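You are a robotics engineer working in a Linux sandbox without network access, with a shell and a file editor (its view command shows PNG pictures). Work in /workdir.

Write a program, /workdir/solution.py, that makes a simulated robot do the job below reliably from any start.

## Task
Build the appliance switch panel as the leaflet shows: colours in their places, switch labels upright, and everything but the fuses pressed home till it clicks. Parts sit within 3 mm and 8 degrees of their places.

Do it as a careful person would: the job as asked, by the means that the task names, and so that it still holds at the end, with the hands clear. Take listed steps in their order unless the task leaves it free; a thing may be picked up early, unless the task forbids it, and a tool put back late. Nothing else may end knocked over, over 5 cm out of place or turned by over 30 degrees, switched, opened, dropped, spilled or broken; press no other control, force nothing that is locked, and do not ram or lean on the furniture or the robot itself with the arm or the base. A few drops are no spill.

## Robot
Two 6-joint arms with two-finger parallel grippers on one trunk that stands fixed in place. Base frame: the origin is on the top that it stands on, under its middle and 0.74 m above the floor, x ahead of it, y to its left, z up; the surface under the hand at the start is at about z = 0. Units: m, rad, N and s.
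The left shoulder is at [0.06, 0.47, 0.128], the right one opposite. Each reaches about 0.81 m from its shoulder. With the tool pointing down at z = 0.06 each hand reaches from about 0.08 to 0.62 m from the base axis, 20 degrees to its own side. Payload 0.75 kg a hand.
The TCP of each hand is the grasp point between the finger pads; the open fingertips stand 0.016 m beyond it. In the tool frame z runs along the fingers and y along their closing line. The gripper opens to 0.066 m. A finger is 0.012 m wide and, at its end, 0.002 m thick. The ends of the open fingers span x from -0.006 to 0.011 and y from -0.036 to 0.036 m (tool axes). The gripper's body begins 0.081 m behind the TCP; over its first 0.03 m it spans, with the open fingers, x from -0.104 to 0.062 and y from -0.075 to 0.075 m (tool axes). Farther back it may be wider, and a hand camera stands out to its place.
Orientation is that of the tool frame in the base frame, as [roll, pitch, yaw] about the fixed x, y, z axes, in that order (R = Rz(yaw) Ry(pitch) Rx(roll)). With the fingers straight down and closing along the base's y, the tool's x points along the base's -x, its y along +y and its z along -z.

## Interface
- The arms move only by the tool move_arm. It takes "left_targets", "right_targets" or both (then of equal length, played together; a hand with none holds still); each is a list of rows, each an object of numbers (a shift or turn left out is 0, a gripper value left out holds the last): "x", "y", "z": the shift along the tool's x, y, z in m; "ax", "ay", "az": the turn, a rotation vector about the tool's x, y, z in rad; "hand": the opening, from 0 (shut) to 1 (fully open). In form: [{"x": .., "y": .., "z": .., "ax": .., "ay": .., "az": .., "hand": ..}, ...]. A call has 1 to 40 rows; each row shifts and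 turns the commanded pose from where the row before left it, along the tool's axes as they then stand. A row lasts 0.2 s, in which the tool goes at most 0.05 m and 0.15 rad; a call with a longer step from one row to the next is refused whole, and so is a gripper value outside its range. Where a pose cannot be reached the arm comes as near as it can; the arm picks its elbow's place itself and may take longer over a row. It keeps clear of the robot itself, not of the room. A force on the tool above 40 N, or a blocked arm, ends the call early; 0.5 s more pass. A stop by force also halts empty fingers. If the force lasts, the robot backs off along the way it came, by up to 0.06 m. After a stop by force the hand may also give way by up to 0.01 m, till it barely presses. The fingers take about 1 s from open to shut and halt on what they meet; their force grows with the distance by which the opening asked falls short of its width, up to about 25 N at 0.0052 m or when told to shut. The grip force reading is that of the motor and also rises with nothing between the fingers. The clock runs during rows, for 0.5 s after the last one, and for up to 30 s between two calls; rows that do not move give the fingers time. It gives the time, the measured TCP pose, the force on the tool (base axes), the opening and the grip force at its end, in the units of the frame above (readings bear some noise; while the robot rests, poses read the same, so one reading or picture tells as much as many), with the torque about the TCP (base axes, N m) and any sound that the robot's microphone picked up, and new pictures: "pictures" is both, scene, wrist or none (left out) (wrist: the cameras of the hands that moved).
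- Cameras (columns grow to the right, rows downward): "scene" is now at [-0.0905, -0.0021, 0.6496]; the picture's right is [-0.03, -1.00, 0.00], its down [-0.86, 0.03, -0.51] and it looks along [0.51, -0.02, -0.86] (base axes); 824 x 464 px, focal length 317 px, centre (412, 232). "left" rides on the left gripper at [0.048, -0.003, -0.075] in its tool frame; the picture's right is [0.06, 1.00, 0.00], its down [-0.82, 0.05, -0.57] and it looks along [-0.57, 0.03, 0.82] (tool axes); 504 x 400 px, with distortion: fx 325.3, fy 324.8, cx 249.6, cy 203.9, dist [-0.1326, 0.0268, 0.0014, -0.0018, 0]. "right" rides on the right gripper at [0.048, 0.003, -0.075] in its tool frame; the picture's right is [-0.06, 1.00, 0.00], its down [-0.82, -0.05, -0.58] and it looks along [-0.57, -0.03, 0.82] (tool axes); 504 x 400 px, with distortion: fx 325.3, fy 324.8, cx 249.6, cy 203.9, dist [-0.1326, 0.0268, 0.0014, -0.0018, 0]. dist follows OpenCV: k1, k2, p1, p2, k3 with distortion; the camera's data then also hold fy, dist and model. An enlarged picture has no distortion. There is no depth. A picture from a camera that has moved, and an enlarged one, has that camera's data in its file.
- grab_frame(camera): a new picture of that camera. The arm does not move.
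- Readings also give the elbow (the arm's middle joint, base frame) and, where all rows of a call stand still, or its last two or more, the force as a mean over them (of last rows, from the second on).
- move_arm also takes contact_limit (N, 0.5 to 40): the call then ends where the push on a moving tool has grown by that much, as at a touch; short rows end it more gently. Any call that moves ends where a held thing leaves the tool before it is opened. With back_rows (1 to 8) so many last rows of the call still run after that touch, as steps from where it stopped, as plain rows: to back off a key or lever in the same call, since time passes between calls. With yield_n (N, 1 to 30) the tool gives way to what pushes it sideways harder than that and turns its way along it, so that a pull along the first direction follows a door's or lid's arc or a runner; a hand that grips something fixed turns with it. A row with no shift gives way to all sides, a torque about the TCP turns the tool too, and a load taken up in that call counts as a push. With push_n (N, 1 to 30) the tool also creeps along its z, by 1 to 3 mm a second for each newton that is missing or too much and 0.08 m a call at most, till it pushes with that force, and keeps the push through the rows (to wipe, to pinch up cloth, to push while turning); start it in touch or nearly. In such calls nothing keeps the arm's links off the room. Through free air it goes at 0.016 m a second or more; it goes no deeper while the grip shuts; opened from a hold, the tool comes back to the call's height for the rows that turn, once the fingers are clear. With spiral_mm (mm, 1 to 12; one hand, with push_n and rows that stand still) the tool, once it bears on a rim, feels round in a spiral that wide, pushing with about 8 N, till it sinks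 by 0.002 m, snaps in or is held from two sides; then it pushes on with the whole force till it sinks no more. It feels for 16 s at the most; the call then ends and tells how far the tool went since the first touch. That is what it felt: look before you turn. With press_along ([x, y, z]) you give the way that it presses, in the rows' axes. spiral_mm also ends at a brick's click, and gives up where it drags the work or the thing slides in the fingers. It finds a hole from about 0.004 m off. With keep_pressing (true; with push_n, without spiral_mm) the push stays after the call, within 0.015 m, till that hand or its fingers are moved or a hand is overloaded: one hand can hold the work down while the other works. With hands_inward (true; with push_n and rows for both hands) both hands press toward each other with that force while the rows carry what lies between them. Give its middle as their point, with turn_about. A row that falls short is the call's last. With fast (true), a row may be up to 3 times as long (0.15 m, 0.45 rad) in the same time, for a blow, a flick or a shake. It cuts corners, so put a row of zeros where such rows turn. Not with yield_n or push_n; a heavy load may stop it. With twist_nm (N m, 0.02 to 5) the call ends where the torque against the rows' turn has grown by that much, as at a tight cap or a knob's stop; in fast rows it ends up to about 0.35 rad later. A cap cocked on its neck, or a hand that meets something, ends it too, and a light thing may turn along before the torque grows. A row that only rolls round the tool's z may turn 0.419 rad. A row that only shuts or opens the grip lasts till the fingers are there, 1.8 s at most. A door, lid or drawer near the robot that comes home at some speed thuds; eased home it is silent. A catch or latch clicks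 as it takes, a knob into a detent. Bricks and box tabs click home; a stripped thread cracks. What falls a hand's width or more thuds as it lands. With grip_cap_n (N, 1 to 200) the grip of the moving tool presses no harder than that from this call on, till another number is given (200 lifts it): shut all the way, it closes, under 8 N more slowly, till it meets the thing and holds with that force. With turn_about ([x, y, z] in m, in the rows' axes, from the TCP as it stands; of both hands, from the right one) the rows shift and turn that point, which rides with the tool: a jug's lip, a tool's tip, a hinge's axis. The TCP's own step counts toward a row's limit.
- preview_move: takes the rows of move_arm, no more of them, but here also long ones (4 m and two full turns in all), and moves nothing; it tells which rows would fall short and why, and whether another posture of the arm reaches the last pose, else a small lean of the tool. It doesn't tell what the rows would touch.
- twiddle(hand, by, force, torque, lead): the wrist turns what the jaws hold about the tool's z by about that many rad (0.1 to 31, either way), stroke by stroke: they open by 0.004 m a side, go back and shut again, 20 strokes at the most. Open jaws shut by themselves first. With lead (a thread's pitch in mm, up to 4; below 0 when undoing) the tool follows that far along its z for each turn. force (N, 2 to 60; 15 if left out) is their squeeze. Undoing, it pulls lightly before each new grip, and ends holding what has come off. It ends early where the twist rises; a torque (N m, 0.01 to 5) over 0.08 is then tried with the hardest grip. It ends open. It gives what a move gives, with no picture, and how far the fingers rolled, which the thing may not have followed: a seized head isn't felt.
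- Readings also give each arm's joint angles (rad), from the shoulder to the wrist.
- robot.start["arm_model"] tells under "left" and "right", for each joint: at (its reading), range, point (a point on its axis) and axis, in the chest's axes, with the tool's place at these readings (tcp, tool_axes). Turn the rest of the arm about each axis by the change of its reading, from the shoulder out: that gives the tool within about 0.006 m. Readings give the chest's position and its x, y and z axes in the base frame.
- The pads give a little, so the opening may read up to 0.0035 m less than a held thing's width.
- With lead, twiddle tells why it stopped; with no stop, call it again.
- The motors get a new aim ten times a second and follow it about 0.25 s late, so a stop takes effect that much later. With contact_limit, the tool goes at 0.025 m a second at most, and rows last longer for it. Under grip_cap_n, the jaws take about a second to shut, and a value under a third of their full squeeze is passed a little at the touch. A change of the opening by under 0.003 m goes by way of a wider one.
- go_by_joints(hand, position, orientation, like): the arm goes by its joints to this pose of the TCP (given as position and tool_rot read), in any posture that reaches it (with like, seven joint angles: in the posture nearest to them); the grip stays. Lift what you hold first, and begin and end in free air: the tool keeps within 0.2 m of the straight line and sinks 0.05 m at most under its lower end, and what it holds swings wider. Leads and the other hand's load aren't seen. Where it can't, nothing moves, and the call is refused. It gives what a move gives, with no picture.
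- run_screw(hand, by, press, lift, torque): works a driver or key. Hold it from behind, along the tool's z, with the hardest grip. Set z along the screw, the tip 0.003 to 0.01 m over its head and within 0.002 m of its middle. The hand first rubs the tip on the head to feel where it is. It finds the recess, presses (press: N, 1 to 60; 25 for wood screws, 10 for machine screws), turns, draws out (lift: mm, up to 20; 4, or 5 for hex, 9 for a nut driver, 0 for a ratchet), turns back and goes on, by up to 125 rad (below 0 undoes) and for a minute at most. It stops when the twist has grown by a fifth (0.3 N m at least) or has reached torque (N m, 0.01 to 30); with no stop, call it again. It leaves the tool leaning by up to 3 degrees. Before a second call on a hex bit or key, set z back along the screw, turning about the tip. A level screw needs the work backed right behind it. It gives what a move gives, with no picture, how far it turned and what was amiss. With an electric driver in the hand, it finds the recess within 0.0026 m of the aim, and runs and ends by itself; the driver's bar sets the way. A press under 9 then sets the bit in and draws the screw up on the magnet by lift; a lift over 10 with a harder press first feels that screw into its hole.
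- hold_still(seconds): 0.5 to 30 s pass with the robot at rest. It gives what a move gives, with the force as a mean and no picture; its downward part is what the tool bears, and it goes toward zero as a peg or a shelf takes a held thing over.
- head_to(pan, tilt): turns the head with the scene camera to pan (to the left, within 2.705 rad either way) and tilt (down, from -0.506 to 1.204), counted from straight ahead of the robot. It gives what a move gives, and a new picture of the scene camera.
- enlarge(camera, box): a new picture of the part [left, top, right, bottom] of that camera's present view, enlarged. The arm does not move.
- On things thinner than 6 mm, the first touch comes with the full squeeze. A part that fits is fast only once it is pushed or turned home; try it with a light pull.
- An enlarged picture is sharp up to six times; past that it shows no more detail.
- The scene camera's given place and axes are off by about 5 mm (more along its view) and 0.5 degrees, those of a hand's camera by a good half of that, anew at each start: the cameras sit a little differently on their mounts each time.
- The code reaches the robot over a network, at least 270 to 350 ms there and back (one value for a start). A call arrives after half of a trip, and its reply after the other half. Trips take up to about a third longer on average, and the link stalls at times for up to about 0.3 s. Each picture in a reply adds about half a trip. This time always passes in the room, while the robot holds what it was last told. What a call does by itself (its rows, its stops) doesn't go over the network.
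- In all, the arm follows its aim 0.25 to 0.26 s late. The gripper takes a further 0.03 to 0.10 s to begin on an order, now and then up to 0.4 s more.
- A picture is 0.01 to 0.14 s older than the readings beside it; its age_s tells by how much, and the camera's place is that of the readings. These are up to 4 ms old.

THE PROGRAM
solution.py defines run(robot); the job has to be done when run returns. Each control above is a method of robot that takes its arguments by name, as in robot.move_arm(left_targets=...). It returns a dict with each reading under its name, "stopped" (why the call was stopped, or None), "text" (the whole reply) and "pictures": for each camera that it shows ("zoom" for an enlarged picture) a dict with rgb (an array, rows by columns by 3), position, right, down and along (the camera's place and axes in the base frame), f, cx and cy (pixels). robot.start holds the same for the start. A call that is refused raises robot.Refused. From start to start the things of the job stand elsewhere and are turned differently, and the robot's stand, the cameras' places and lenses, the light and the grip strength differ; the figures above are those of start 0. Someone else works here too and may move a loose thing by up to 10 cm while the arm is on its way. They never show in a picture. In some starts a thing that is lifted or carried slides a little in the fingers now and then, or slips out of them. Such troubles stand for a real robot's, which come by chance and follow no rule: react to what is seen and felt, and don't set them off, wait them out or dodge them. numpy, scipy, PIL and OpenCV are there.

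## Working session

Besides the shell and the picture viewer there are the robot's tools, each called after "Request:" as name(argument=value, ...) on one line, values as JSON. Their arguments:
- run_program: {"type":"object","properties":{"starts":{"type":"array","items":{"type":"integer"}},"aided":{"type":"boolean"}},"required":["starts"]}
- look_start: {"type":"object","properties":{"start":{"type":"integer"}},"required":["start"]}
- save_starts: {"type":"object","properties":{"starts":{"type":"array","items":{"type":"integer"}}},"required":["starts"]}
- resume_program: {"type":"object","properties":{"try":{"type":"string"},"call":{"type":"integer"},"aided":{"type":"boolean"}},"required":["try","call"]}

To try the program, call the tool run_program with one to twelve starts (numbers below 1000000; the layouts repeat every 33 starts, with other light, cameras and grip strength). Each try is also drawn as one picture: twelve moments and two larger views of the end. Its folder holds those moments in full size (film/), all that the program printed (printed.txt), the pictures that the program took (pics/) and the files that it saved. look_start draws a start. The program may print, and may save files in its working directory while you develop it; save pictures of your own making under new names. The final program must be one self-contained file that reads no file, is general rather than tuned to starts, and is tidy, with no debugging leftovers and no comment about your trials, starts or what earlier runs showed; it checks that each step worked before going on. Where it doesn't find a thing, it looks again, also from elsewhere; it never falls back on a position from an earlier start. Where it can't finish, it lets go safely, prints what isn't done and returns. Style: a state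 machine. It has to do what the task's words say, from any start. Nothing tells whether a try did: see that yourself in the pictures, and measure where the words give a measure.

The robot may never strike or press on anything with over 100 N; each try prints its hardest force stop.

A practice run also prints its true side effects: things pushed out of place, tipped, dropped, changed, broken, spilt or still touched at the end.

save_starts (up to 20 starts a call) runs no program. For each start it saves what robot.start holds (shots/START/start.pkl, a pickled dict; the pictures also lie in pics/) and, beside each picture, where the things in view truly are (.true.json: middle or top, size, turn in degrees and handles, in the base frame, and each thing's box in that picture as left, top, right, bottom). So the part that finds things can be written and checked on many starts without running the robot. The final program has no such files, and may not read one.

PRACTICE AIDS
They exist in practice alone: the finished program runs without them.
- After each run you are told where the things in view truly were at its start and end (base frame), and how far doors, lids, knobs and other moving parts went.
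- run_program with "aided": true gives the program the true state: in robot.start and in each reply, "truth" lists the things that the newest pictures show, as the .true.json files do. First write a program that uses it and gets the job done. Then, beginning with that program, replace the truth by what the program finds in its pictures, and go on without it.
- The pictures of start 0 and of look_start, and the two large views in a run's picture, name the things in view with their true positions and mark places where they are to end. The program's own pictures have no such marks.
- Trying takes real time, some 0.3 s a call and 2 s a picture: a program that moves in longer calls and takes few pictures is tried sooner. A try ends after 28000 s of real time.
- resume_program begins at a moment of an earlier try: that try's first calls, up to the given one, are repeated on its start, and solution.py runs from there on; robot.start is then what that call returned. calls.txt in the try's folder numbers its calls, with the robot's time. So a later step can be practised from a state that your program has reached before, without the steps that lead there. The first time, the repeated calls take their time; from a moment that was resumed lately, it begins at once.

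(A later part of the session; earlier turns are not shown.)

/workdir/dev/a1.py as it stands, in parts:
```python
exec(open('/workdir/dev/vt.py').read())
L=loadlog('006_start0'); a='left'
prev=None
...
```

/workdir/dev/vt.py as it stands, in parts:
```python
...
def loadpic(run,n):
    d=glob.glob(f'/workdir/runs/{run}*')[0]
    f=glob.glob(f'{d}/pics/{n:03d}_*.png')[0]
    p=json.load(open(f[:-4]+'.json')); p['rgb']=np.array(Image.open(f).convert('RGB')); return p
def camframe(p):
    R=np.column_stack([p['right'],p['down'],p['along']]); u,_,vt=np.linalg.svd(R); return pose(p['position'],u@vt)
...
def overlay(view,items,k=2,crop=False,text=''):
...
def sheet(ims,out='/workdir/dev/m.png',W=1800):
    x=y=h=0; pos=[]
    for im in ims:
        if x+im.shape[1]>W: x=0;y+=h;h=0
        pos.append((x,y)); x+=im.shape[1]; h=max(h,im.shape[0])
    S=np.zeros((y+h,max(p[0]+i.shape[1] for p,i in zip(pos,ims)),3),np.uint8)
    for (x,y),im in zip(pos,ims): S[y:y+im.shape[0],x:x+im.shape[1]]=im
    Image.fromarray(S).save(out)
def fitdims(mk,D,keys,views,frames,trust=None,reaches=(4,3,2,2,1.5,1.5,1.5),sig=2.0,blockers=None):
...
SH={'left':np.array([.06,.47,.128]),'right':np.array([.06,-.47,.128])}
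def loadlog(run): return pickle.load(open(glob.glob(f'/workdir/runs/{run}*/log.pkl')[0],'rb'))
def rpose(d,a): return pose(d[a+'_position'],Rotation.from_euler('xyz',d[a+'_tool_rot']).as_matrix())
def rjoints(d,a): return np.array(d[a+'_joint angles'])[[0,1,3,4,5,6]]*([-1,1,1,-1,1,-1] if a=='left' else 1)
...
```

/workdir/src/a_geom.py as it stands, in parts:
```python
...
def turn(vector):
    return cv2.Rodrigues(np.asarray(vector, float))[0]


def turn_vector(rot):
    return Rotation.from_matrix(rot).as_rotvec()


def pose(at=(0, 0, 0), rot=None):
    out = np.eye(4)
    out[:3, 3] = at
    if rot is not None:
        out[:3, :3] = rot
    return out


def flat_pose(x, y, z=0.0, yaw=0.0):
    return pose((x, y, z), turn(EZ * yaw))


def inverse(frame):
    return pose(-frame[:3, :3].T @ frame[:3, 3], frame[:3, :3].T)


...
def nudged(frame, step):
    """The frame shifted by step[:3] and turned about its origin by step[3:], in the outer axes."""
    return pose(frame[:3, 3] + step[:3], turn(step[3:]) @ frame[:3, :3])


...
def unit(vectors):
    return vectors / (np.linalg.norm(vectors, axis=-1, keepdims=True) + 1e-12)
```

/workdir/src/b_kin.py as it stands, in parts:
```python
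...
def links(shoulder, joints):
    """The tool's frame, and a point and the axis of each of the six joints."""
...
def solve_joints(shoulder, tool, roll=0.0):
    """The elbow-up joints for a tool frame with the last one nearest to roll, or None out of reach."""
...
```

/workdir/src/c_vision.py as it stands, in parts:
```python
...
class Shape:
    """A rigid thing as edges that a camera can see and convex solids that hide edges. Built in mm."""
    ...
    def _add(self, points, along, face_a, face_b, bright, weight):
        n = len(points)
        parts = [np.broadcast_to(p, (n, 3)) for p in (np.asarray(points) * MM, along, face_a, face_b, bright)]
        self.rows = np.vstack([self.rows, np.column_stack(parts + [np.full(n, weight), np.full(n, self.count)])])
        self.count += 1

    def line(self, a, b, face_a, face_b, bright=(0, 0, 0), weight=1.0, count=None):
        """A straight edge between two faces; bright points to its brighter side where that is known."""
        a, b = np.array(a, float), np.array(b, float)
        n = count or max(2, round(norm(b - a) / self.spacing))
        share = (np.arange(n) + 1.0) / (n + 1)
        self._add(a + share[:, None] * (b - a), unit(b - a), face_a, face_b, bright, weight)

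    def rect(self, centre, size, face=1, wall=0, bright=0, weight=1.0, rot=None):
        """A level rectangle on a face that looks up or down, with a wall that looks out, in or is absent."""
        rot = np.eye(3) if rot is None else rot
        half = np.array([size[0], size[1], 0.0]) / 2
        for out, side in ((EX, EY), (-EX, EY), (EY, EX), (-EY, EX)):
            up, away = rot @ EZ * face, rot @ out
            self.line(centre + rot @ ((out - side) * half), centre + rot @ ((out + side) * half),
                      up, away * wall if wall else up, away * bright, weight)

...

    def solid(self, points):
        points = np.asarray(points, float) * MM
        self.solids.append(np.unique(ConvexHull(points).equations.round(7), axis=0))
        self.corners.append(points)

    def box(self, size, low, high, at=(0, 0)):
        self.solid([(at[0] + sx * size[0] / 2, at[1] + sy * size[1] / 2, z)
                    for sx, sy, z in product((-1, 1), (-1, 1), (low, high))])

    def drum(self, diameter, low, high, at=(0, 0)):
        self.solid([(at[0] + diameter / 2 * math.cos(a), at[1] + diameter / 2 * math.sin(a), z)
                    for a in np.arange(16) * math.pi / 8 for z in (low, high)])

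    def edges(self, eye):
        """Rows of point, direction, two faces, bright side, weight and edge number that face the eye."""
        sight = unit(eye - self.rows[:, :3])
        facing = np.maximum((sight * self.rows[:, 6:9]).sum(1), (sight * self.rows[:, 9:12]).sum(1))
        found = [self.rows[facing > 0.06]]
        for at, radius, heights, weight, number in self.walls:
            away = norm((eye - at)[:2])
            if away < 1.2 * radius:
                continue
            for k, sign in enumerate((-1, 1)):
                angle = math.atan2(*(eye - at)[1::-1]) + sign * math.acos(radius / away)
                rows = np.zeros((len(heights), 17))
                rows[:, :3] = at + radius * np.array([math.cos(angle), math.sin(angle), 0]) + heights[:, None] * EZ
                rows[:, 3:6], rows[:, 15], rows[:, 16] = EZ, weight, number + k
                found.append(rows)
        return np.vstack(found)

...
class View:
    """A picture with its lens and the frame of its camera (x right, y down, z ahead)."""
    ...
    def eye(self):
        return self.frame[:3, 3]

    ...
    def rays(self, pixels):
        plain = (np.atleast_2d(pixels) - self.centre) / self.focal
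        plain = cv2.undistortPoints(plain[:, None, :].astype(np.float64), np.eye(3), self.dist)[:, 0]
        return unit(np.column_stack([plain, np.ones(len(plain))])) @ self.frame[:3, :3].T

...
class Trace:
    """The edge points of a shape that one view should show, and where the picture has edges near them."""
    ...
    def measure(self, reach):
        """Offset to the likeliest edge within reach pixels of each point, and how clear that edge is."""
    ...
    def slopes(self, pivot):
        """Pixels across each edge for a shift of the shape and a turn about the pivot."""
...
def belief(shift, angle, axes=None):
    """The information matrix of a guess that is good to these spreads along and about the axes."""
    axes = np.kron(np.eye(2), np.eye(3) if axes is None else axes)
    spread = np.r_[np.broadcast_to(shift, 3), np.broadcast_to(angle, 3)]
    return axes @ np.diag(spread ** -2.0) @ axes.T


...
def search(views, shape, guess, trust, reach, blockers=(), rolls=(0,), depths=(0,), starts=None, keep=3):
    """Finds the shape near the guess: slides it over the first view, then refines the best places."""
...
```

```bash
cd /workdir; python3 - <<'E'
exec(open('/workdir/dev/vt.py').read())
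ims=[]
for n in(2,5,8,11,6,10):
    p=loadpic('006_start0',n); im=(255*(p['rgb']/255.)**0.5).astype(np.uint8)
    k=1.3
    im=cv2.resize(im,None,fx=k,fy=k,interpolation=cv2.INTER_CUBIC)
    for u in range(0,504,50): cv2.line(im,(int(u*k),0),(int(u*k),6),(255,255,0)); cv2.putText(im,str(u),(int(u*k),18),0,.35,(255,255,0))
    for u in range(0,400,50): cv2.line(im,(0,int(u*k)),(6,int(u*k)),(255,255,0)); cv2.putText(im,str(u),(8,int(u*k)+4),0,.35,(255,255,0))
    ims.append(im)
sheet(ims,W=2000)
E
```

```text
(no output)
```

View /workdir/dev/m.png

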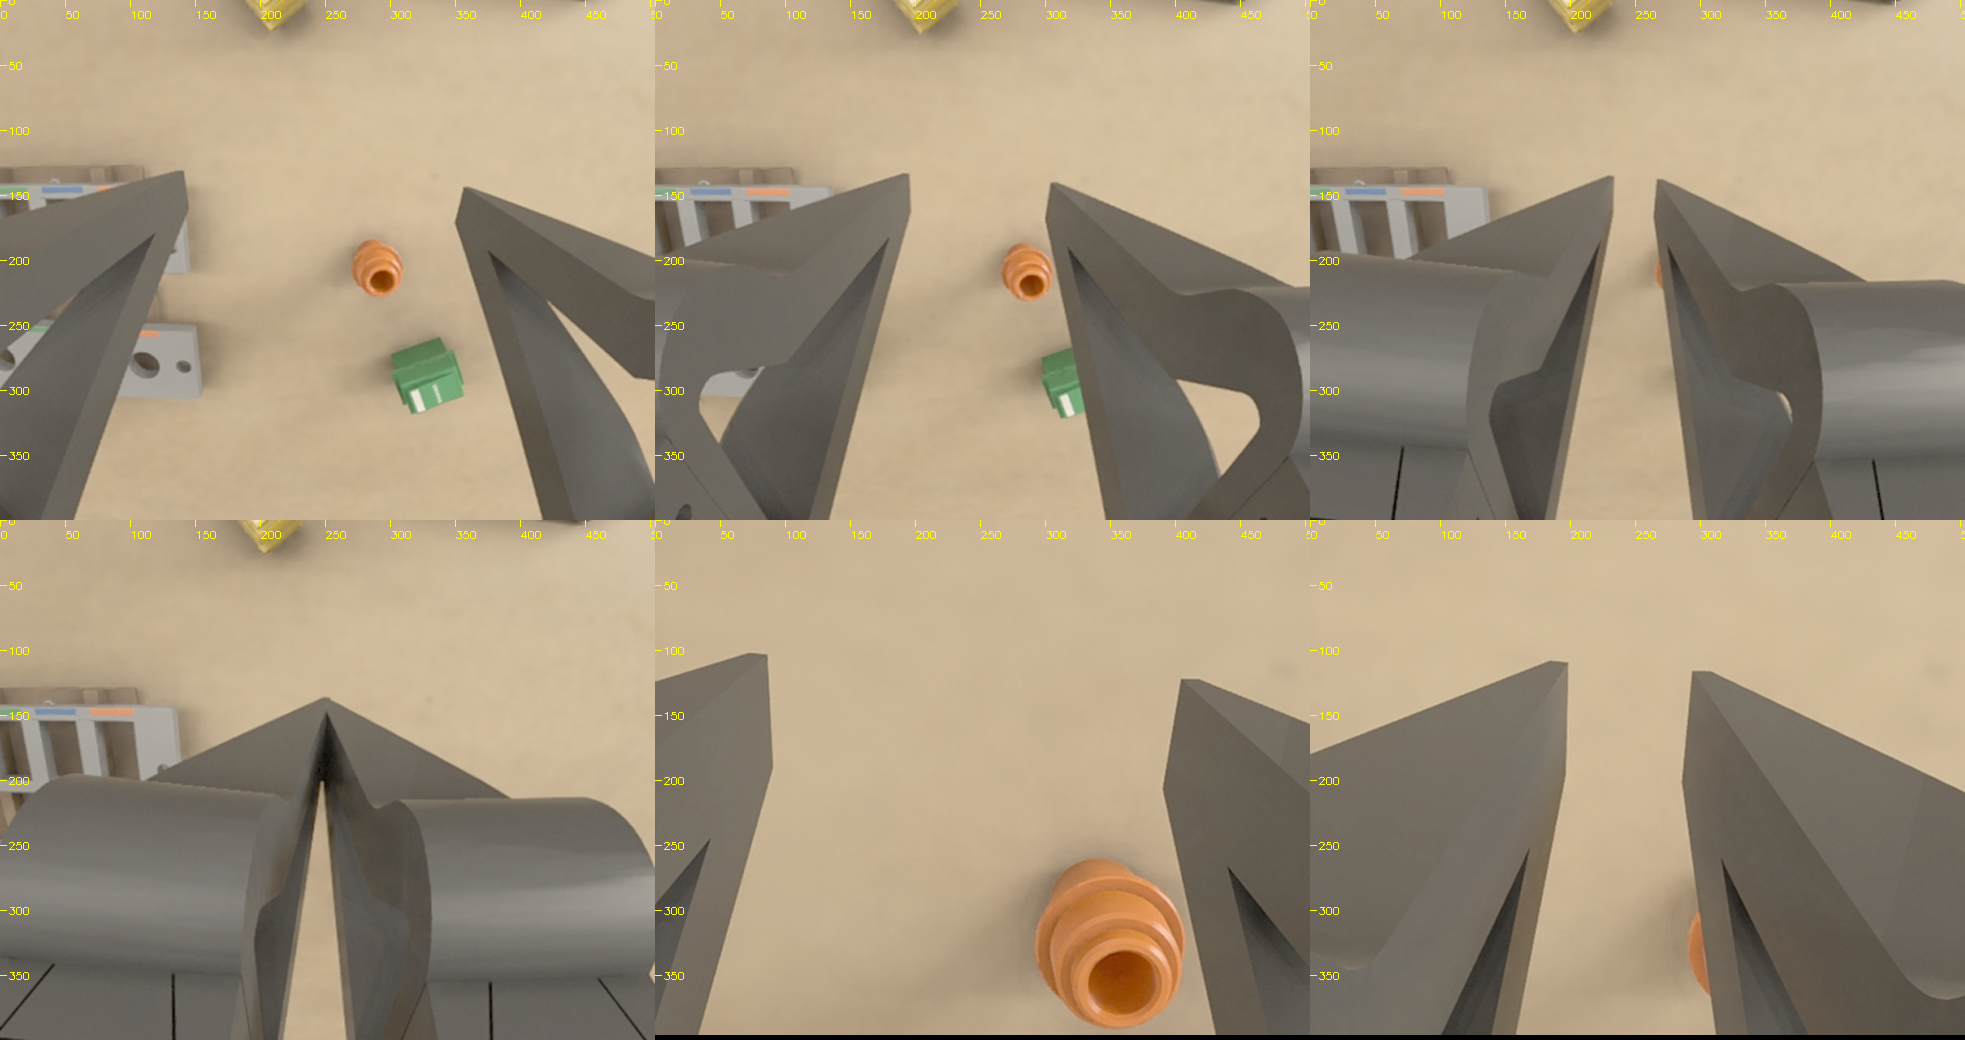

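```bash
cd /workdir; cat >> dev/vt.py <<'E'
def runpics(run):
    "pairs of (log entry, camera name, View) in order"
    d=glob.glob(f'/workdir/runs/{run}*')[0]; L=loadlog(run)
    fs=sorted(glob.glob(d+'/pics/*.png'),key=lambda f:int(f.split('/')[-1].split('_')[0])); out=[]; i=0
    groups={}
    for f in fs: groups.setdefault(int(f.split('/')[-1].split('_')[0]),[]).append(f)
    ents=[e for e in L if e['pics']]; last=None; k=0; keys=sorted(groups)
    for e in L:
        if 'left_position' in e: last=e
        if e['pics']:
            for f in groups[keys[k]]:
                cam=f.split('_')[-1][:-4]; out.append((e,last,cam,f))
            k+=1
    return out
def fview(f,e,cam):
    p=dict(e['pics'][cam]); p['rgb']=np.array(Image.open(f).convert('RGB')); return View(p,camframe(p))
E
cat > dev/a2.py <<'E'
exec(open('/workdir/dev/vt.py').read())
P=runpics('006_start0')
for e,last,cam,f in P:
    if cam in('left','right'):
        T=inverse(rpose(last,cam))@camframe(e['pics'][cam])
        if e['n']<14 or 106<e['n']<115: print(e['n'],cam,(T[:3,3]*1e3).round(2),(turn_vector(T[:3,:3])/DEG).round(2),last[cam+'_grip_width'])
def tri(obs):
    A=[];b=[]
    for n,uv,sg in obs:
        e,last,cam,f=[p for p in P if f'{n:03d}_' in p[3]][0]
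        V=fview(f,e,cam); V.frame=inverse(rpose(last,'left'))@V.frame
        r=V.rays([uv])[0]; M=np.eye(3)-np.outer(r,r); S=np.diag([1,sg,1.]); h=last['left_grip_width']/2
        A.append(np.column_stack([M@S,M@EY])); b.append(M@(V.eye-EY*sg*h))
    x=np.linalg.lstsq(np.vstack(A),np.hstack(b),rcond=None)[0]; return (x*1e3).round(1)
print('A',tri([(2,(141,131.5),-1),(2,(357,143.5),1),(5,(194.5,133.5),-1),(5,(304.5,140),1),(8,(233.5,135.5),-1),(8,(267,137.5),1)]))
print('B',tri([(2,(144.5,160),-1),(2,(350,171),1),(5,(196,162),-1),(5,(300,168),1),(8,(232.5,164),-1),(8,(264.5,166),1)]))
print('hole',tri([(2,(118,180),-1),(2,(376,193),1),(5,(180,182),-1),(5,(318,190),1)]))
print('knee',tri([(5,(110,209),-1),(5,(405,226),1),(8,(185,213),-1),(8,(330,223),1)]))
E
python3 dev/a2.py
```

```text
0 left [ 46.88  -2.88 -75.09] [-28.04 -26.4   83.64] 0.066
0 right [ 47.38   3.52 -75.91] [-26.89 -28.58  90.19] 0.0659
2 left [ 46.62  -2.54 -75.09] [-28.06 -26.48  83.54] 0.066
3 left [ 46.62  -2.54 -75.4 ] [-28.11 -26.41  83.65] 0.0501
4 left [ 46.62  -2.64 -75.4 ] [-28.11 -26.4   83.61] 0.0329
6 left [ 46.65  -2.51 -75.5 ] [-28.1  -26.42  83.64] 0.0198
7 left [ 46.54  -2.71 -75.11] [-28.08 -26.43  83.63] 0.0101
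9 left [ 46.42  -2.91 -75.04] [-28.08 -26.43  83.59] 0.0002
12 left [ 47.68  -2.09 -74.89] [-28.07 -26.45  83.64] 0.066
108 right [ 47.48   3.5  -75.77] [-26.81 -28.51  90.27] 0.0659
109 right [ 47.41   3.51 -75.9 ] [-26.9  -28.52  90.25] 0.05
110 right [ 47.24   3.61 -76.05] [-26.83 -28.49  90.26] 0.0331
112 right [ 47.71   3.67 -76.04] [-26.91 -28.45  90.23] 0.0198
113 right [ 47.51   3.57 -76.09] [-26.85 -28.42  90.25] 0.0099
A [ 7.2  0.1 16.   0.1]
B [-2.5  0.1 16.   0.1]
hole [ 0.7  2.1 -1.7  0.2]
knee [ 18.3   5.4 -38.5   0.6]
```

```bash
cd /workdir; cat > dev/fing.py <<'E'
FD=dict(ax=7.2,bx=-2.5,ay=0.1,by=0.1,oy=1.6,cx=22,cy=17,dx=-14,dy=3,ex=17,ey=4.5,hx=.7,hy=2.1,hz=-1.7)
def fingers(F,w):
    s=Shape(0.8); h=w*500
    for sg in(1,-1):
        P=lambda x,y,z:np.array([x,sg*(h+y),z])
        A,B,O,C,Dv=P(F['ax'],F['ay'],16),P(F['bx'],F['by'],16),P(F['ax'],F['oy'],16),P(F['cx'],F['cy'],-30),P(F['dx'],F['dy'],-30)
        s.line(A,B,EX,EX,bright=EZ,count=12); s.line(A,O,EX,EX,bright=EZ,count=3)
        s.line(O,O+(C-O)*.5,EX,EX,bright=EZ,count=24); s.line(B,B+(Dv-B)*.7,EX,EX,bright=-EX,count=24)
    return s
E
cat > dev/a3.py <<'E'
exec(open('/workdir/dev/vt.py').read()); exec(open('/workdir/dev/fing.py').read())
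from scipy.optimize import least_squares
NOM={'left':pose([.047,-.003,-.075],turn(np.array([-28.08,-26.43,83.62])*DEG)),'right':pose([.0475,.003,-.076],turn(np.array([-26.86,-28.5,90.24])*DEG))}
groups=[]
for run in('006_start0','006_start7','006_start12'):
    P=runpics(run)
    for a,lo in(('left',2),('right',108)):
        g=[]
        for e,last,cam,f in P:
            if lo<=e['n']<lo+7:
                V=fview(f,e,cam); V.frame=NOM[a]; g.append((V,last[a+'_grip_width']))
        f=search([g[0][0]],fingers(FD,g[0][1]),np.eye(4),belief(.003,.3*DEG),20,depths=(-.004,-.002,0,.002,.004))
        groups.append([g,f.frame]); print(run,a,f.share,gap(np.eye(4),f.frame)*1e3)
keys='ax bx ay by oy cx cy dx dy'.split(); F=dict(FD); nk=len(keys)
for reach in(10,8,6,4,3,2,2,1.5,1.5):
    n=nk+6*len(groups); H=np.zeros((n,n)); G=np.zeros(n); rs=[]
    for i,(g,T) in enumerate(groups):
        sl=slice(nk+6*i,nk+6*i+6)
        for V,w in g:
            t=Trace(V,fingers(F,w),T); off,cl=t.measure(reach); J=np.zeros((len(off),n)); J[:,sl]=t.slopes(T[:3,3])
            for j,k in enumerate(keys):
                t2=Trace(V,fingers({**F,k:F[k]+1e-4},w),T); J[:,j]=((t2.pixels-t.pixels)*t.across).sum(1)/1e-4
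            ww=cl/(1+(off/(.5*reach))**2)**1.5; H+=(J.T*ww)@J; G+=(J.T*ww)@off; rs.append(np.sqrt((ww*off**2).sum()/ww.sum()))
        B=belief(.002,.4*DEG); H[sl,sl]+=B; G[sl]+=B@gap(T,np.eye(4))
    H[:nk,:nk]+=np.eye(nk)*.01
    x=np.linalg.solve(H,G)
    for j,k in enumerate(keys): F[k]+=x[j]
    for i,g in enumerate(groups): g[1]=nudged(g[1],x[nk+6*i:nk+6*i+6])
print({k:round(v,2) for k,v in F.items()},np.round(rs,2))
for g,T in groups: print(gap(np.eye(4),T)*[1e3,1e3,1e3,1/DEG,1/DEG,1/DEG],[round(w*1e3,1) for V,w in g])
g,T=groups[3]
sheet([overlay(V,[(fingers(F,w),T)],1) for V,w in g[::2]],W=2020)
E
python3 dev/a3.py
```

```text
006_start0 left 0.5989507016218103 [-0.716 -0.285  0.801 -0.03   1.105  0.118]
006_start0 right 0.6292074619612603 [ 0.786 -0.611 -1.848 -0.448  1.356  0.501]
006_start7 left 0.6099191287952869 [ 3.812 -0.608  0.283  0.666  0.577 -0.681]
006_start7 right 0.4567220373259979 [ 4.729  4.594 -2.195 -1.457  0.877  0.701]
006_start12 left 0.6438297732371908 [-0.012  0.495  0.266  0.406  1.228 -0.677]
006_start12 right 0.6336024389997196 [ 3.102 -0.285  0.862  0.087  1.211  0.065]
{'ax': np.float64(8.67), 'bx': np.float64(-1.22), 'ay': np.float64(-0.13), 'by': np.float64(-0.2), 'oy': np.float64(1.5), 'cx': np.float64(17.51), 'cy': np.float64(22.59), 'dx': np.float64(-17.8), 'dy': np.float64(4.42), 'ex': 17, 'ey': 4.5, 'hx': 0.7, 'hy': 2.1, 'hz': -1.7} [0.23 0.24 0.2  0.31 0.39 0.21 0.36 0.16 0.17 0.18 0.39 0.36 0.3  0.56 0.19 0.32 0.15 0.28 0.4  0.16 0.49 0.3  0.3  0.26 0.53 0.17 0.22 0.57 0.23 0.2  0.17 0.27 0.36 0.23 0.37 0.13 0.12 0.14 0.26
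 0.15 0.18 0.46]
[-0.73  -0.314 -0.136  0.046  0.115  0.045] [66.0, 50.1, 32.9, 32.9, 19.8, 10.1, 10.1]
[ 0.609 -0.609 -2.441 -0.065 -0.017 -0.019] [65.9, 50.0, 33.1, 33.1, 19.8, 9.9, 9.9]
[ 3.526 -0.5   -0.443  0.371 -0.307 -0.189] [66.0, 50.3, 33.0, 33.0, 19.8, 10.2, 10.2]
[ 6.971  2.652 -8.481  0.194  0.229 -0.426] [66.0, 50.1, 32.8, 32.8, 20.0, 10.2, 10.2]
[-0.123  0.503 -0.61   0.17  -0.161 -0.08 ] [66.1, 49.9, 33.0, 33.0, 20.4, 10.1, 10.1]
[ 3.011 -0.362  0.167 -0.234 -0.187 -0.284] [65.9, 50.0, 33.0, 33.0, 20.1, 10.2, 10.2]
```

View /workdir/dev/m.png

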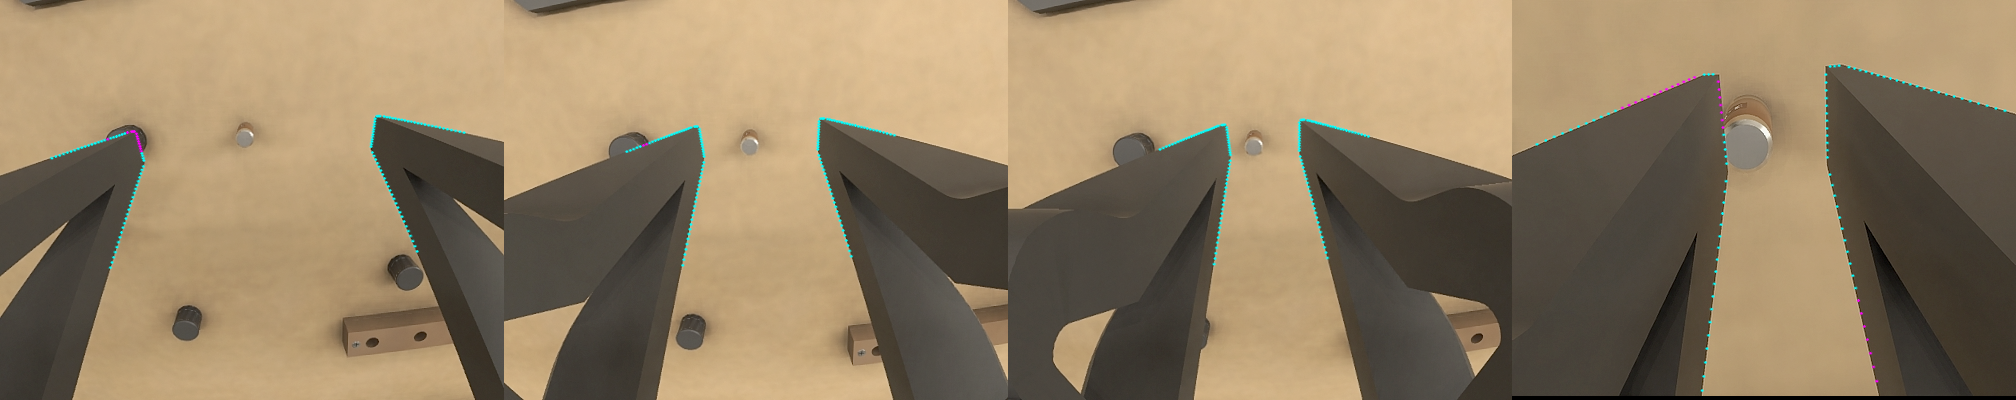

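```bash
cd /workdir; python3 - <<'E'
import re
s=open('src/c_vision.py').read()
a=s.index('    def rect(self'); b=s.index('    def solid(self')
s=s[:a]+'''    def rect(self, centre, size, faces=((0, 1), (0, 1)), bright=0, weight=1.0, rot=None):
        """A level rectangle between two faces, each given by the outward and upward part of its normal."""
        rot = np.eye(3) if rot is None else rot
        half = np.array([size[0], size[1], 0.0]) / 2
        for out, side in ((EX, EY), (-EX, EY), (EY, EX), (-EY, EX)):
            self.line(centre + rot @ ((out - side) * half), centre + rot @ ((out + side) * half),
                      *(rot @ (out * a + EZ * b) for a, b in faces), rot @ out * bright, weight)

    def ring(self, centre, diameter, faces=((0, 1), (0, 1)), bright=0, weight=1.0):
        n = max(12, round(math.pi * diameter / self.spacing))
        angle = (np.arange(n) + 0.5) * 2 * math.pi / n
        out = np.column_stack([np.cos(angle), np.sin(angle), np.zeros(n)])
        self._add(centre + out * diameter / 2, np.cross(EZ, out), *(out * a + EZ * b for a, b in faces),
                  out * bright, weight)

    def posts(self, size, low, high, weight=1.0, bevel=0.0):
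        """The four upright edges of a box, each split in two by a bevel."""
        for sx, sy in product((-1, 1), repeat=2):
            x, y, slant = sx * size[0] / 2, sy * size[1] / 2, unit(np.array([sx, sy, 0.0]))
            edges = [(x, y - sy * bevel, EX * sx, slant), (x - sx * bevel, y, slant, EY * sy)]
            for x, y, face_a, face_b in edges if bevel else [(x, y, EX * sx, EY * sy)]:
                self.line((x, y, low), (x, y, high), face_a, face_b, weight=weight)

    def wall(self, diameter, low, high, weight=1.0, at=(0, 0)):
        """The wall of an upright cylinder, whose outline depends on the viewpoint."""
        n = max(2, round((high - low) / self.spacing))
        heights = low + (np.arange(n) + 1.0) / (n + 1) * (high - low)
        self.walls.append((np.array([at[0], at[1], 0.0]) * MM, diameter / 2 * MM, heights * MM, weight, self.count))
        self.count += 2

    def tier(self, size, low, high, under=0.0, over=0.0, weight=1.0, at=(0, 0)):
        """A drum (size is its diameter) or a box with bevels at its foot and top; None leaves that end bare."""
        rim = self.ring if np.isscalar(size) else self.rect
        size, slant, levels = np.array(size, float), math.sqrt(0.5), []
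        for z, bevel, up in ((low, under, -1), (high, over, 1)):
            if bevel:
                rim((*at, z), size - 2 * bevel, ((0, up), (slant, slant * up)), weight=weight)
                rim((*at, z - up * bevel), size, ((1, 0), (slant, slant * up)), weight=weight)
            elif bevel is not None:
                rim((*at, z), size, ((0, up), (1, 0)), weight=weight)
            levels += [(z, size - 2 * (bevel or 0)), (z - up * (bevel or 0), size)]
        if size.ndim:
            self.posts(size, levels[1][0], levels[3][0], weight, min(over or under or 0, 0.5))
            outline = np.array(list(product((-0.5, 0.5), repeat=2)))
        else:
            self.wall(size, levels[1][0], levels[3][0], weight, at)
            outline = np.array([(math.cos(a), math.sin(a)) for a in np.arange(16) * math.pi / 8]) / 2
        self.solid([(*(point + at), z) for z, width in levels for point in outline * width])

'''+s[b:]
a=s.index('    def drum(self'); b=s.index('    def edges(self')
s=s[:a]+s[b:]
s=s.replace('''        facing = np.maximum((sight * self.rows[:, 6:9]).sum(1), (sight * self.rows[:, 9:12]).sum(1))
        found = [self.rows[facing > 0.06]]
''','''        facing = np.sort([(sight * self.rows[:, 6:9]).sum(1), (sight * self.rows[:, 9:12]).sum(1)], axis=0)
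        alike = (self.rows[:, 6:9] * self.rows[:, 9:12]).sum(1)
        rows = self.rows.copy()
        rows[(facing[0] > 0.1) & (alike > 0.5) & (alike < 0.9), 15] *= 0.25
        found = [rows[facing[1] > np.where(alike > 0.9, 0.12, 0.0)]]
''')
open('src/c_vision.py','w').write(s)
E
cat > dev/dims1.py <<'E'
D=dict(hx=142,hy=176,hz=49,bx=180,by=220,bz=8,sx0=-37,sw=36,sl=120,fx0=37,fw=35,fl_=120,labx=9.2,laby=27.2,pinh=11,pinb=8,pins=5.4,pinc=1.5,px0=-28,px1=37,
 bstem=17.7,bc0=1.0,bz1=22,bfl=26,bz2=24,bc1=.4,bcol=21,bz3=36,bc2=.7,bneck=16,bz4=41.4,bc3=.7,bbore=10.8,bc4=.7,
 sx=31.8,sy=19.8,sc0=1.0,sz1=22,sfx=38,sfy=25,sz2=24,sc1=.4,sbx=32,sby=22,sz3=35.5,sc2=.7,rx=26,ry=16.6,rz=38.3,rt=5.7,barx=4,bary=15,baro=9.5,
 fd=10,fl=38,f1=7.5,f2=30.5,fbody=9.8,fc=1,cd=22,cl=20,cc=1,cc0=.5)
SLOTS=(45,15,-15,-45); TOP=((0,1),(1,0))
def housing(D):
    s=Shape(3.0)
    s.rect((0,0,0),(D['hx'],D['hy']),TOP); s.box((D['hx'],D['hy']),D['bz']-D['hz'],0)
    s.rect((D['sx0'],0,0),(D['sw'],D['sl']),bright=1); s.rect((D['fx0'],0,0),(D['fw'],D['fl_']),bright=1)
    for y in SLOTS: s.rect((0,y,0),(D['labx'],D['laby']),bright=-1,weight=2)
    s.rect((0,0,D['bz']-D['hz']),(D['bx'],D['by']),TOP,weight=.5)
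    s.spacing=1.5
    for x,y,d in((D['px1'],68,'pinb'),(D['px1'],-68,'pins'),(D['px0'],68,'pins'),(D['px0'],-68,'pinb')):
        s.tier(D[d],0,D['pinh'],None,D['pinc'],weight=.3,at=(x,y))
    return s
def barrel(D):
    s=Shape(1.0)
    s.tier(D['bstem'],0,D['bz1'],D['bc0'],None); s.tier(D['bfl'],D['bz1'],D['bz2'],D['bc1'],D['bc1']); s.tier(D['bcol'],D['bz2'],D['bz3'],None,D['bc2']); s.tier(D['bneck'],D['bz3'],D['bz4'],None,D['bc3'])
    s.ring((0,0,D['bz4']-D['bc4']),D['bbore'],((-.7,.7),(-.7,.7)),bright=1); s.ring((0,0,D['bz4']),D['bbore']+2*D['bc4'],((0,1),(-.7,.7)))
    return s
def switch(D):
    s=Shape(1.0)
    s.tier((D['sx'],D['sy']),0,D['sz1'],D['sc0'],None); s.tier((D['sfx'],D['sfy']),D['sz1'],D['sz2'],D['sc1'],D['sc1']); s.tier((D['sbx'],D['sby']),D['sz2'],D['sz3'],None,D['sc2'])
    R=turn(-EY*D['rt']*DEG); c=np.array([0,0,D['rz']])
    s.rect(c,(D['rx'],D['ry']),TOP,rot=R); s.rect(c+R@EX*D['baro'],(D['barx'],D['bary']),rot=R,bright=-1,weight=2)
    s.solid([c+R@np.array([a*D['rx']/2,b*D['ry']/2,z]) for a,b,z in product((-1,1),(-1,1),(0,-6))])
    return s
def fuse(D):
    s=Shape(0.8)
    s.tier(D['fd'],0,D['f1'],D['fc'],None,weight=.5); s.tier(D['fbody'],D['f1'],D['f2'],None,None); s.tier(D['fd'],D['f2'],D['fl'],None,D['fc'])
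    for z in(D['f1'],D['f2']): s.ring((0,0,z),D['fd'],((1,0),(1,0)))
    return s
def cap(D):
    s=Shape(1.0); s.tier(D['cd'],0,D['cl'],D['cc0'],D['cc']); return s
def fingers(w):
    s=Shape(0.8); h=w*500
    for sg in(1,-1):
        P=lambda x,y,z:np.array([x,sg*(h+y),z])
        A,B,O,C,Dv=P(8.67,-.13,16),P(-1.22,-.2,16),P(8.67,1.5,16),P(17.5,22.6,-30),P(-17.8,4.42,-30)
        s.line(A,B,EX,EX,bright=EZ,count=12); s.line(A,O,EX,EX,bright=EZ,count=3)
        s.line(O,O+(C-O)*.5,EX,EX,bright=EZ,count=24); s.line(B,B+(Dv-B)*.7,EX,EX,bright=-EX,count=24)
    return s
def jaws(w):
    s=Shape(1); h=w*500
    for sg in(1,-1):
        s.solid([(x,sg*(h+y),z) for x,y,z in[(8.7,-.1,16),(-1.2,-.2,16),(8.7,1.5,16),(-1.2,1.5,16),(23.3,7.4,-60),(23.3,36.4,-60),(-28.6,7.4,-60),(-28.6,36.4,-60)]])
        s.box((44,80),-70,-37,at=(-1,sg*(h+45)))
    return s
E
cat > dev/a4.py <<'E'
exec(open('/workdir/dev/vt.py').read()); exec(open('/workdir/dev/dims1.py').read())
out={}; allv=[]
for run in('006_start0','006_start7','006_start12'):
    P=runpics(run); H=housing(D); G=flat_pose(.335,0,.049)
    for a,lo in(('left',2),('right',108)):
        mine=[p for p in P if p[2]==a and p[0]['n']>=lo]
        e,last,cam,f=mine[0]; V=fview(f,e,cam); given=inverse(rpose(last,a))@V.frame; V.frame=given
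        ft=search([V],fingers(last[a+'_grip_width']),np.eye(4),belief(.004,.3*DEG),30,depths=np.arange(-9,10,3)*MM)
        mount=inverse(ft.frame)@given; print(run,a,'given',given[:3,3]*1e3,'mount',mount[:3,3]*1e3,round(ft.share,2))
        rec=[]; corr=None
        for e,last,cam,f in mine[6:]:
            V=fview(f,e,cam); bl=[(jaws(.066),V.frame@inverse(mount),1*MM)]
            ft=search([V],H,G,belief(.02,5*DEG),60,blockers=bl,rolls=np.arange(-6,7,2)*DEG,depths=(-.012,-.006,0,.006,.012))
            rec.append(dict(n=e['n'],cam=V.frame,hous=ft.frame,share=ft.share,told=ft.told,tool=rpose(last,a),q=rjoints(last,a),cmd=pose(*last['cmd'][a]),F=last[a+'_contact_force'],mount=mount,given=given))
            if ft.share>.7 and len(rec)%3==0: allv.append((V,ft.frame,bl))
        out[run,a]=rec; print(np.round([r['share'] for r in rec],2))
pickle.dump(out,open('/workdir/dev/a4.pkl','wb'))
D2,fr=fitdims(housing,D,'hx hy hz bx by sx0 sw sl fx0 fw fl_ labx laby pinh pinb pins pinc px0 px1'.split(),[v[0] for v in allv],[v[1] for v in allv],blockers=[v[2] for v in allv],reaches=(3,2,1.5,1.5))
sheet([overlay(v[0],[(housing(D2),f,v[2])],1) for v,f in list(zip(allv,fr))[::12]][:4],W=2020)
E
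python3 dev/a4.py | cut -c1-400
```

```text
006_start0 left given [ 46.625  -2.535 -75.091] mount [ 47.92   -2.823 -75.055] 0.98
[0.84 0.84 0.83 0.83 0.84 0.84 0.83 0.82 0.84 0.83 0.84 0.87 0.79 0.81 0.8  0.86 0.85 0.8  0.84 0.87 0.83 0.88 0.83 0.88 0.82 0.85]
006_start0 right given [ 47.481   3.496 -75.77 ] mount [ 46.881   3.833 -73.441] 0.99
[0.83 0.84 0.85 0.83 0.84 0.84 0.83 0.83 0.83 0.84 0.83 0.88 0.85 0.82 0.83 0.87 0.8  0.82 0.86 0.89 0.85 0.87 0.88 0.84 0.83 0.91]
006_start7 left given [ 47.708  -2.334 -74.473] mount [ 43.397  -2.641 -74.623] 0.96
[0.84 0.85 0.82 0.83 0.83 0.85 0.83 0.83 0.84 0.83 0.84 0.88 0.83 0.86 0.86 0.86 0.85 0.87 0.89 0.88 0.84 0.91 0.86 0.92 0.86 0.89]
006_start7 right given [ 47.98    3.686 -75.533] mount [ 41.728  -0.666 -71.054] 0.66
[0.84 0.84 0.82 0.84 0.84 0.84 0.83 0.83 0.82 0.83 0.84 0.87 0.88 0.86 0.86 0.87 0.82 0.86 0.89 0.89 0.83 0.92 0.86 0.91 0.89 0.92]
006_start12 left given [ 48.445  -2.79  -74.902] mount [ 47.205  -3.669 -74.555] 0.93
[0.84 0.86 0.84 0.82 0.84 0.84 0.84 0.83 0.85 0.84 0.83 0.86 0.82 0.81 0.82 0.85 0.84 0.83 0.85 0.87 0.84 0.88 0.83 0.86 0.8  0.86]
006_start12 right given [ 48.231   1.967 -75.622] mount [ 44.519   3.373 -76.104] 0.98
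[0.85 0.85 0.82 0.83 0.84 0.84 0.82 0.83 0.82 0.82 0.85 0.88 0.81 0.78 0.81 0.84 0.84 0.81 0.86 0.89 0.84 0.9  0.84 0.85 0.77 0.91]
hx=141.39(0.07)  hy=175.39(0.09)  hz=48.66(0.10)  bx=179.26(0.11)  by=219.18(0.16)  sx0=-37.17(0.02)  sw=35.60(0.03)  sl=119.25(0.09)  fx0=36.80(0.02)  fw=35.90(0.03)  fl_=119.77(0.07)  labx=9.22(0.01)  laby=27.21(0.03)  pinh=10.06(0.15)  pinb=7.26(0.11)  pins=4.40(0.11)  pinc=1.58(0.13)  px0=-27.64(0.07)  px1=37.12(0.07)  rms [0.22 0.22 0.21 0.22 0.25 0.24 0.28 0.28 0.21 0.21 0.23 0.22 0.21 0.21 
 0.31 0.24 0.2  0.23 0.24 0.25 0.25 0.28 0.3 ]
```

View /workdir/dev/m.png

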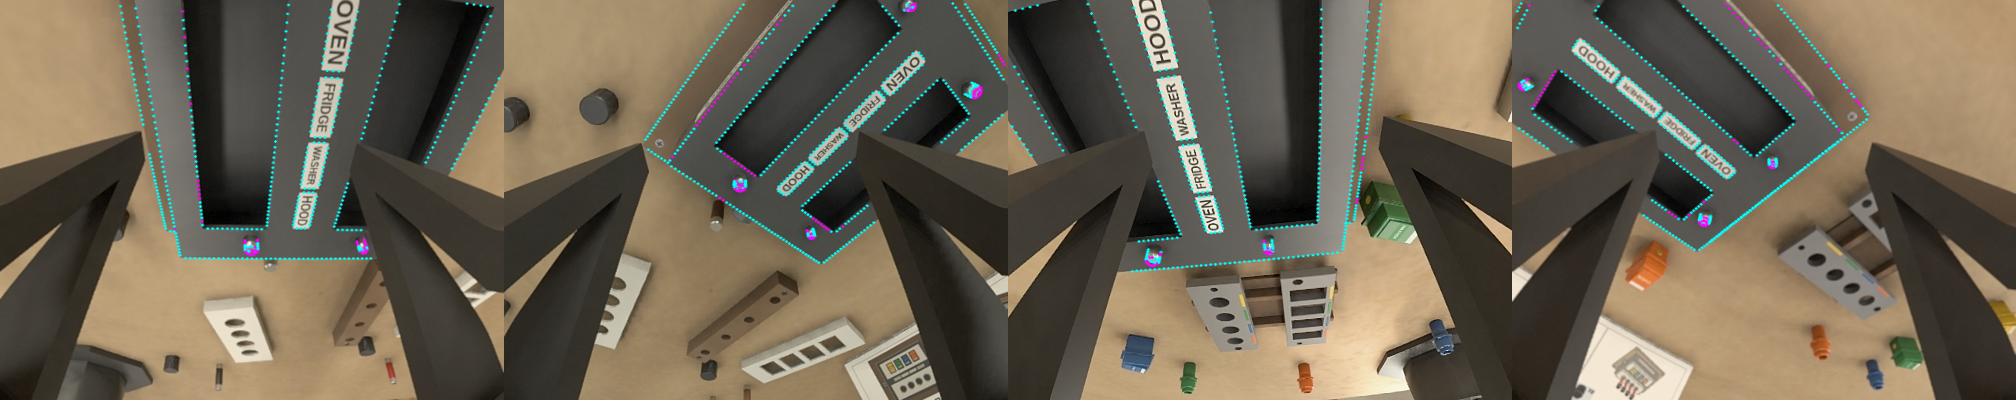

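```bash
cd /workdir; cat > dev/a5.py <<'E'
exec(open('/workdir/dev/vt.py').read())
from scipy.optimize import least_squares
out=pickle.load(open('/workdir/dev/a4.pkl','rb'))
U=np.array([1e3,1e3,1e3,1/DEG,1/DEG,1/DEG])
def grav(sh,q):
    T,P,A=links(sh,q); tau=np.zeros(6)
    for m,c,first in((.8,(P[1]+P[2])/2,1),(.6,(P[2]+P[3])/2,2),(.2,P[4],2),(.9,P[4]+.08*T[:3,2],5)):
        for j in range(first+1): tau[j]+=np.cross(c-P[j],[0,0,-9.81*m])@A[j]
    return tau
for (run,a),rec in out.items():
    sh=SH[a]
    giv=[inverse(r['tool'])@r['cam'] for r in rec]; g0=giv[0]; gm=nudged(g0,np.mean([gap(g0,g) for g in giv],0))
    print(run,a,'mount scatter',np.std([gap(gm,g) for g in giv],0)*U,'mean',gm[:3,3]*1e3)
    for src in('tool','cam'):
        qs=[solve_joints(sh,r['tool'] if src=='tool' else r['cam']@inverse(gm),r['q'][5]) for r in rec]
        qc=[solve_joints(sh,r['cmd'],r['q'][5]) for r in rec]
        def pred(x,i):
            q=qs[i]; dq=x[:6]+x[6:12]*grav(sh,q)+x[22:28]*np.tanh((q-qc[i])/.004)
            return links(sh,q+dq)[0]@nudged(gm,x[12:18])
        def res(x,raw=False):
            H=flat_pose(.335+x[18],x[19],.049+x[20],x[21]); R=[]
            for i,r in enumerate(rec):
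                Ct=H@inverse(r['hous'])@r['cam']; Cp=pred(x,i); tip=inverse(gm)
                R.append(gap(Cp@tip,Ct@tip)*U)
            R=np.array(R)
            if raw: return R
            return np.r_[(R/[.4,.4,.4,.15,.15,.15]).ravel(),x[:6]/.04,x[6:12]/.02,x[12:15]/.004,x[15:18]/.006,x[18:21]/[.01,.01,.001],x[21]/.002,x[22:28]/bl]
        for bl in (1e-5,.01):
            if src=='tool' and bl>1e-4: continue
            x=least_squares(res,np.zeros(28),loss='soft_l1').x; R=res(x,True)
            print('  ',src,bl,'rms',R.std(0).round(2),'off',(x[:6]/DEG).round(1),'k',(x[6:12]*1e3).round(0),'bl',(x[22:28]*1e3).round(0),'m',(x[12:18]*U).round(1),'H',(x[18:21]*1e3).round(1))
    if run=='006_start7' and a=='left': print(R.round(1))
    print('   raw err',np.abs(res(np.zeros(28),True)).max(0))
E
python3 dev/a5.py
```

```text
006_start0 left mount scatter [0.437 0.646 0.175 0.041 0.034 0.036] mean [ 47.567  -2.321 -75.013]
   tool 1e-05 rms [0.25 0.26 0.5  0.08 0.08 0.08] off [-0.3  0.1 -1.9  1.2 -0.9  0.9] k [-0.  0. 10.  3. -1. -0.] bl [-0.  0. -0.  0. -0.  0.] m [ 0.8 -0.3  0.3 -0.  -0.2  0. ] H [6.6 0.9 0.6]
   cam 1e-05 rms [0.23 0.28 0.52 0.08 0.09 0.07] off [-0.3  0.1 -1.4  1.2 -0.9  0.9] k [ 0.  0.  8.  1. -2. -0.] bl [ 0.  0. -0.  0. -0.  0.] m [ 0.8  0.2  0.6  0.  -0.2  0. ] H [7.5 1.  0.5]
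   cam 0.01 rms [0.23 0.29 0.5  0.08 0.08 0.06] off [-0.4  0.1 -1.3  1.2 -0.9  0.9] k [ 0.  0.  7.  1. -2. -0.] bl [ 0.  0. -0.  0. -1.  1.] m [ 0.8  0.2  0.5  0.  -0.2  0. ] H [7.5 0.8 0.4]
   raw err [6.598 2.303 5.004 0.734 1.695 1.635]
006_start0 right mount scatter [0.521 0.399 0.196 0.033 0.038 0.04 ] mean [ 47.048   2.776 -75.918]
   tool 1e-05 rms [0.3  0.32 0.43 0.1  0.09 0.08] off [-0.4  0.1 -1.4  1.  -1.2  1.7] k [-0. -0.  6.  7.  8.  0.] bl [ 0.  0. -0. -0. -0.  0.] m [ 0.2  1.2  4.   0.1 -0.1  0. ] H [8.9 1.3 1.5]
   cam 1e-05 rms [0.3  0.27 0.37 0.09 0.09 0.08] off [-0.4  0.2 -1.5  0.9 -1.3  1.6] k [-0. -0.  7.  5.  8.  0.] bl [ 0.  0.  0. -0. -0.  0.] m [-0.3  1.1  3.3  0.1 -0.1  0. ] H [9.2 1.9 1.6]
   cam 0.01 rms [0.28 0.25 0.37 0.09 0.1  0.06] off [-0.4  0.1 -1.5  0.9 -1.2  1.6] k [-0. -0.  7.  5.  9. -0.] bl [ 0.  0.  0. -0. -0.  1.] m [-0.3  1.1  3.3  0.1 -0.1  0. ] H [9.2 2.  1.7]
   raw err [9.913 3.161 5.725 1.697 0.979 2.571]
006_start7 left mount scatter [0.456 0.487 0.158 0.044 0.036 0.035] mean [ 48.403  -2.508 -74.721]
   tool 1e-05 rms [0.3  0.34 0.59 0.14 0.14 0.1 ] off [-0.4 -0.1  0.1  1.1  0.6 -0.3] k [ 0. -0. -1.  7.  6. -0.] bl [ 0.  0. -0. -0. -0.  0.] m [-5.1 -0.4  1.6 -0.2  0.2 -0. ] H [2.3 0.2 1. ]
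   cam 1e-05 rms [0.31 0.35 0.57 0.14 0.14 0.09] off [-0.5 -0.1  0.5  1.   0.6 -0.3] k [-0. -0. -3.  7.  6.  0.] bl [ 0.  0.  0. -0. -0.  0.] m [-4.9 -0.   1.4 -0.2  0.2 -0. ] H [2.8 0.5 1.4]
   cam 0.01 rms [0.29 0.29 0.57 0.13 0.13 0.09] off [-0.4 -0.1  0.9  1.1  0.5 -0.3] k [-0.  0. -4. 11.  7. -0.] bl [ 0.  0.  0. -2.  0.  1.] m [-4.9  0.1  1.1 -0.2  0.2 -0. ] H [2.9 1.  1.2]
[[-0.1  0.5  0.6  0.  -0.  -0. ]
 [ 0.2  0.1 -0.  -0.  -0.  -0.1]
 [ 0.1 -0.2  0.4  0.  -0.1 -0. ]
 [ 0.3 -0.3 -0.5 -0.1  0.1 -0.1]
 [ 0.   0.1  0.1 -0.  -0.1 -0. ]
 [ 0.2  0.1  0.2  0.  -0.1 -0. ]
 [-0.2 -0.1  0.1  0.  -0.  -0.1]
 [ 0.  -0.3  0.2 -0.  -0.  -0. ]
 [-0.  -0.3  0.1 -0.1  0.  -0. ]
 [ 0.1 -0.1 -0.3 -0.2  0.1 -0.1]
 [-0.3 -0.2  0.2 -0.   0.  -0. ]
 [-0.2  0.2 -0.8 -0.  -0.1 -0.1]
 [-0.1 -0.4 -2.5 -0.6 -0.5 -0.3]
 [ 0.4 -0.1  0.2  0.   0.1 -0. ]
 [ 0.3 -0.  -0.3  0.  -0.   0. ]
 [-0.2  0.1  0.1 -0.1  0.1 -0. ]
 [-0.5  0.1 -0.  -0.1  0.1 -0.1]
 [-0.1 -0.3 -0.2 -0.1  0.2  0.1]
 [-0.  -0.  -0.1  0.  -0.  -0. ]
 [-0.1 -0.1 -0.1  0.   0.   0.1]
 [ 0.4 -0.1 -0.1 -0.   0.2  0.1]
 [ 0.3  0.1  0.3  0.1  0.2  0. ]
 [-0.2 -0.  -0.2  0.2  0.2  0.1]
 [-0.2  0.7 -0.5  0.1  0.1  0.1]
 [ 0.7  0.6  0.2 -0.   0.1  0.1]
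 [-0.6  0.7  0.2  0.1  0.1  0.1]]
   raw err [8.453 5.306 4.58  1.621 1.225 0.754]
006_start7 right mount scatter [0.453 0.298 0.178 0.055 0.029 0.04 ] mean [ 47.152   2.98  -75.79 ]
   tool 1e-05 rms [0.32 0.39 0.28 0.15 0.1  0.11] off [-0.1  0.1 -0.8  0.4  0.4  2.7] k [-0. -0.  3.  7. 10.  0.] bl [ 0.  0.  0. -0. -0.  0.] m [-6.1 -2.8 10.2 -0.3 -0.3  0.1] H [3.3 1.7 1.4]
   cam 1e-05 rms [0.34 0.4  0.28 0.14 0.09 0.1 ] off [-0.1  0.1 -0.3  0.4  0.4  2.7] k [ 0. -0.  0.  9. 11.  0.] bl [ 0.  0. -0. -0. -0.  0.] m [-6.4 -2.7  9.7 -0.3 -0.3  0.1] H [3.  2.2 1.7]
   cam 0.01 rms [0.32 0.39 0.27 0.14 0.09 0.09] off [-0.1  0.1 -0.3  0.4  0.5  2.7] k [ 0. -0.  0. 10. 11. -0.] bl [ 1.  0.  0.  0. -0.  1.] m [-6.5 -2.6  9.5 -0.3 -0.3  0.1] H [2.9 2.4 2.2]
   raw err [10.577  9.038 12.395  0.772  1.653  3.033]
006_start12 left mount scatter [0.479 0.673 0.146 0.093 0.092 0.033] mean [ 47.704  -3.38  -75.005]
   tool 1e-05 rms [0.26 0.33 0.42 0.09 0.12 0.07] off [-0.3  0.1  0.1  0.4  1.6  1.7] k [ 0. -0. -0. 10.  2.  0.] bl [-0. -0.  0. -0. -0.  0.] m [-0.4 -0.2  1.   0.1 -0.   0. ] H [-1.5 -0.7  1.6]
   cam 1e-05 rms [0.24 0.37 0.41 0.11 0.12 0.07] off [-0.3  0.1  0.6  0.2  1.7  1.7] k [-0. -0. -3.  7.  4.  0.] bl [ 0.  0.  0. -0. -0.  0.] m [-0.3 -0.8  1.1  0.  -0.   0. ] H [-2.8 -0.8  2. ]
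   cam 0.01 rms [0.22 0.31 0.39 0.1  0.13 0.07] off [-0.3 -0.1  1.   0.3  1.7  1.8] k [ 0. -0. -4.  5.  6. -0.] bl [-0.  0.  0. -3. -0.  1.] m [-0.3 -0.8  1.  -0.  -0.   0. ] H [-2.8 -0.4  2.1]
   raw err [4.285 5.609 4.48  1.833 1.157 2.522]
006_start12 right mount scatter [0.382 0.411 0.153 0.075 0.059 0.032] mean [ 48.17    2.94  -75.983]
   tool 1e-05 rms [0.32 0.2  0.51 0.1  0.11 0.11] off [ 0.3  0.6 -1.4 -1.1  0.8 -0.4] k [-0. -0.  3.  7.  6. -0.] bl [ 0.  0. -0. -0. -0.  0.] m [-3.5  0.4  0.8 -0.   0.1 -0. ] H [4.8 0.3 1.6]
   cam 1e-05 rms [0.35 0.29 0.49 0.09 0.11 0.09] off [ 0.3  0.7 -1.3 -1.   0.8 -0.4] k [ 0. -1.  3. 14.  7. -0.] bl [-0.  0. -0. -0. -0.  0.] m [-3.2  0.5 -0.1  0.   0.1 -0. ] H [ 4.4 -0.4  2.2]
   cam 0.01 rms [0.35 0.28 0.48 0.09 0.11 0.09] off [ 0.3  0.6 -1.1 -1.   0.8 -0.4] k [-0. -0.  2. 16.  9.  0.] bl [-0.  0. -0. -1. -0.  1.] m [-3.2  0.5 -0.1 -0.   0.  -0. ] H [ 4.3 -0.6  2. ]
   raw err [7.269 3.536 5.419 1.444 0.91  1.323]
```

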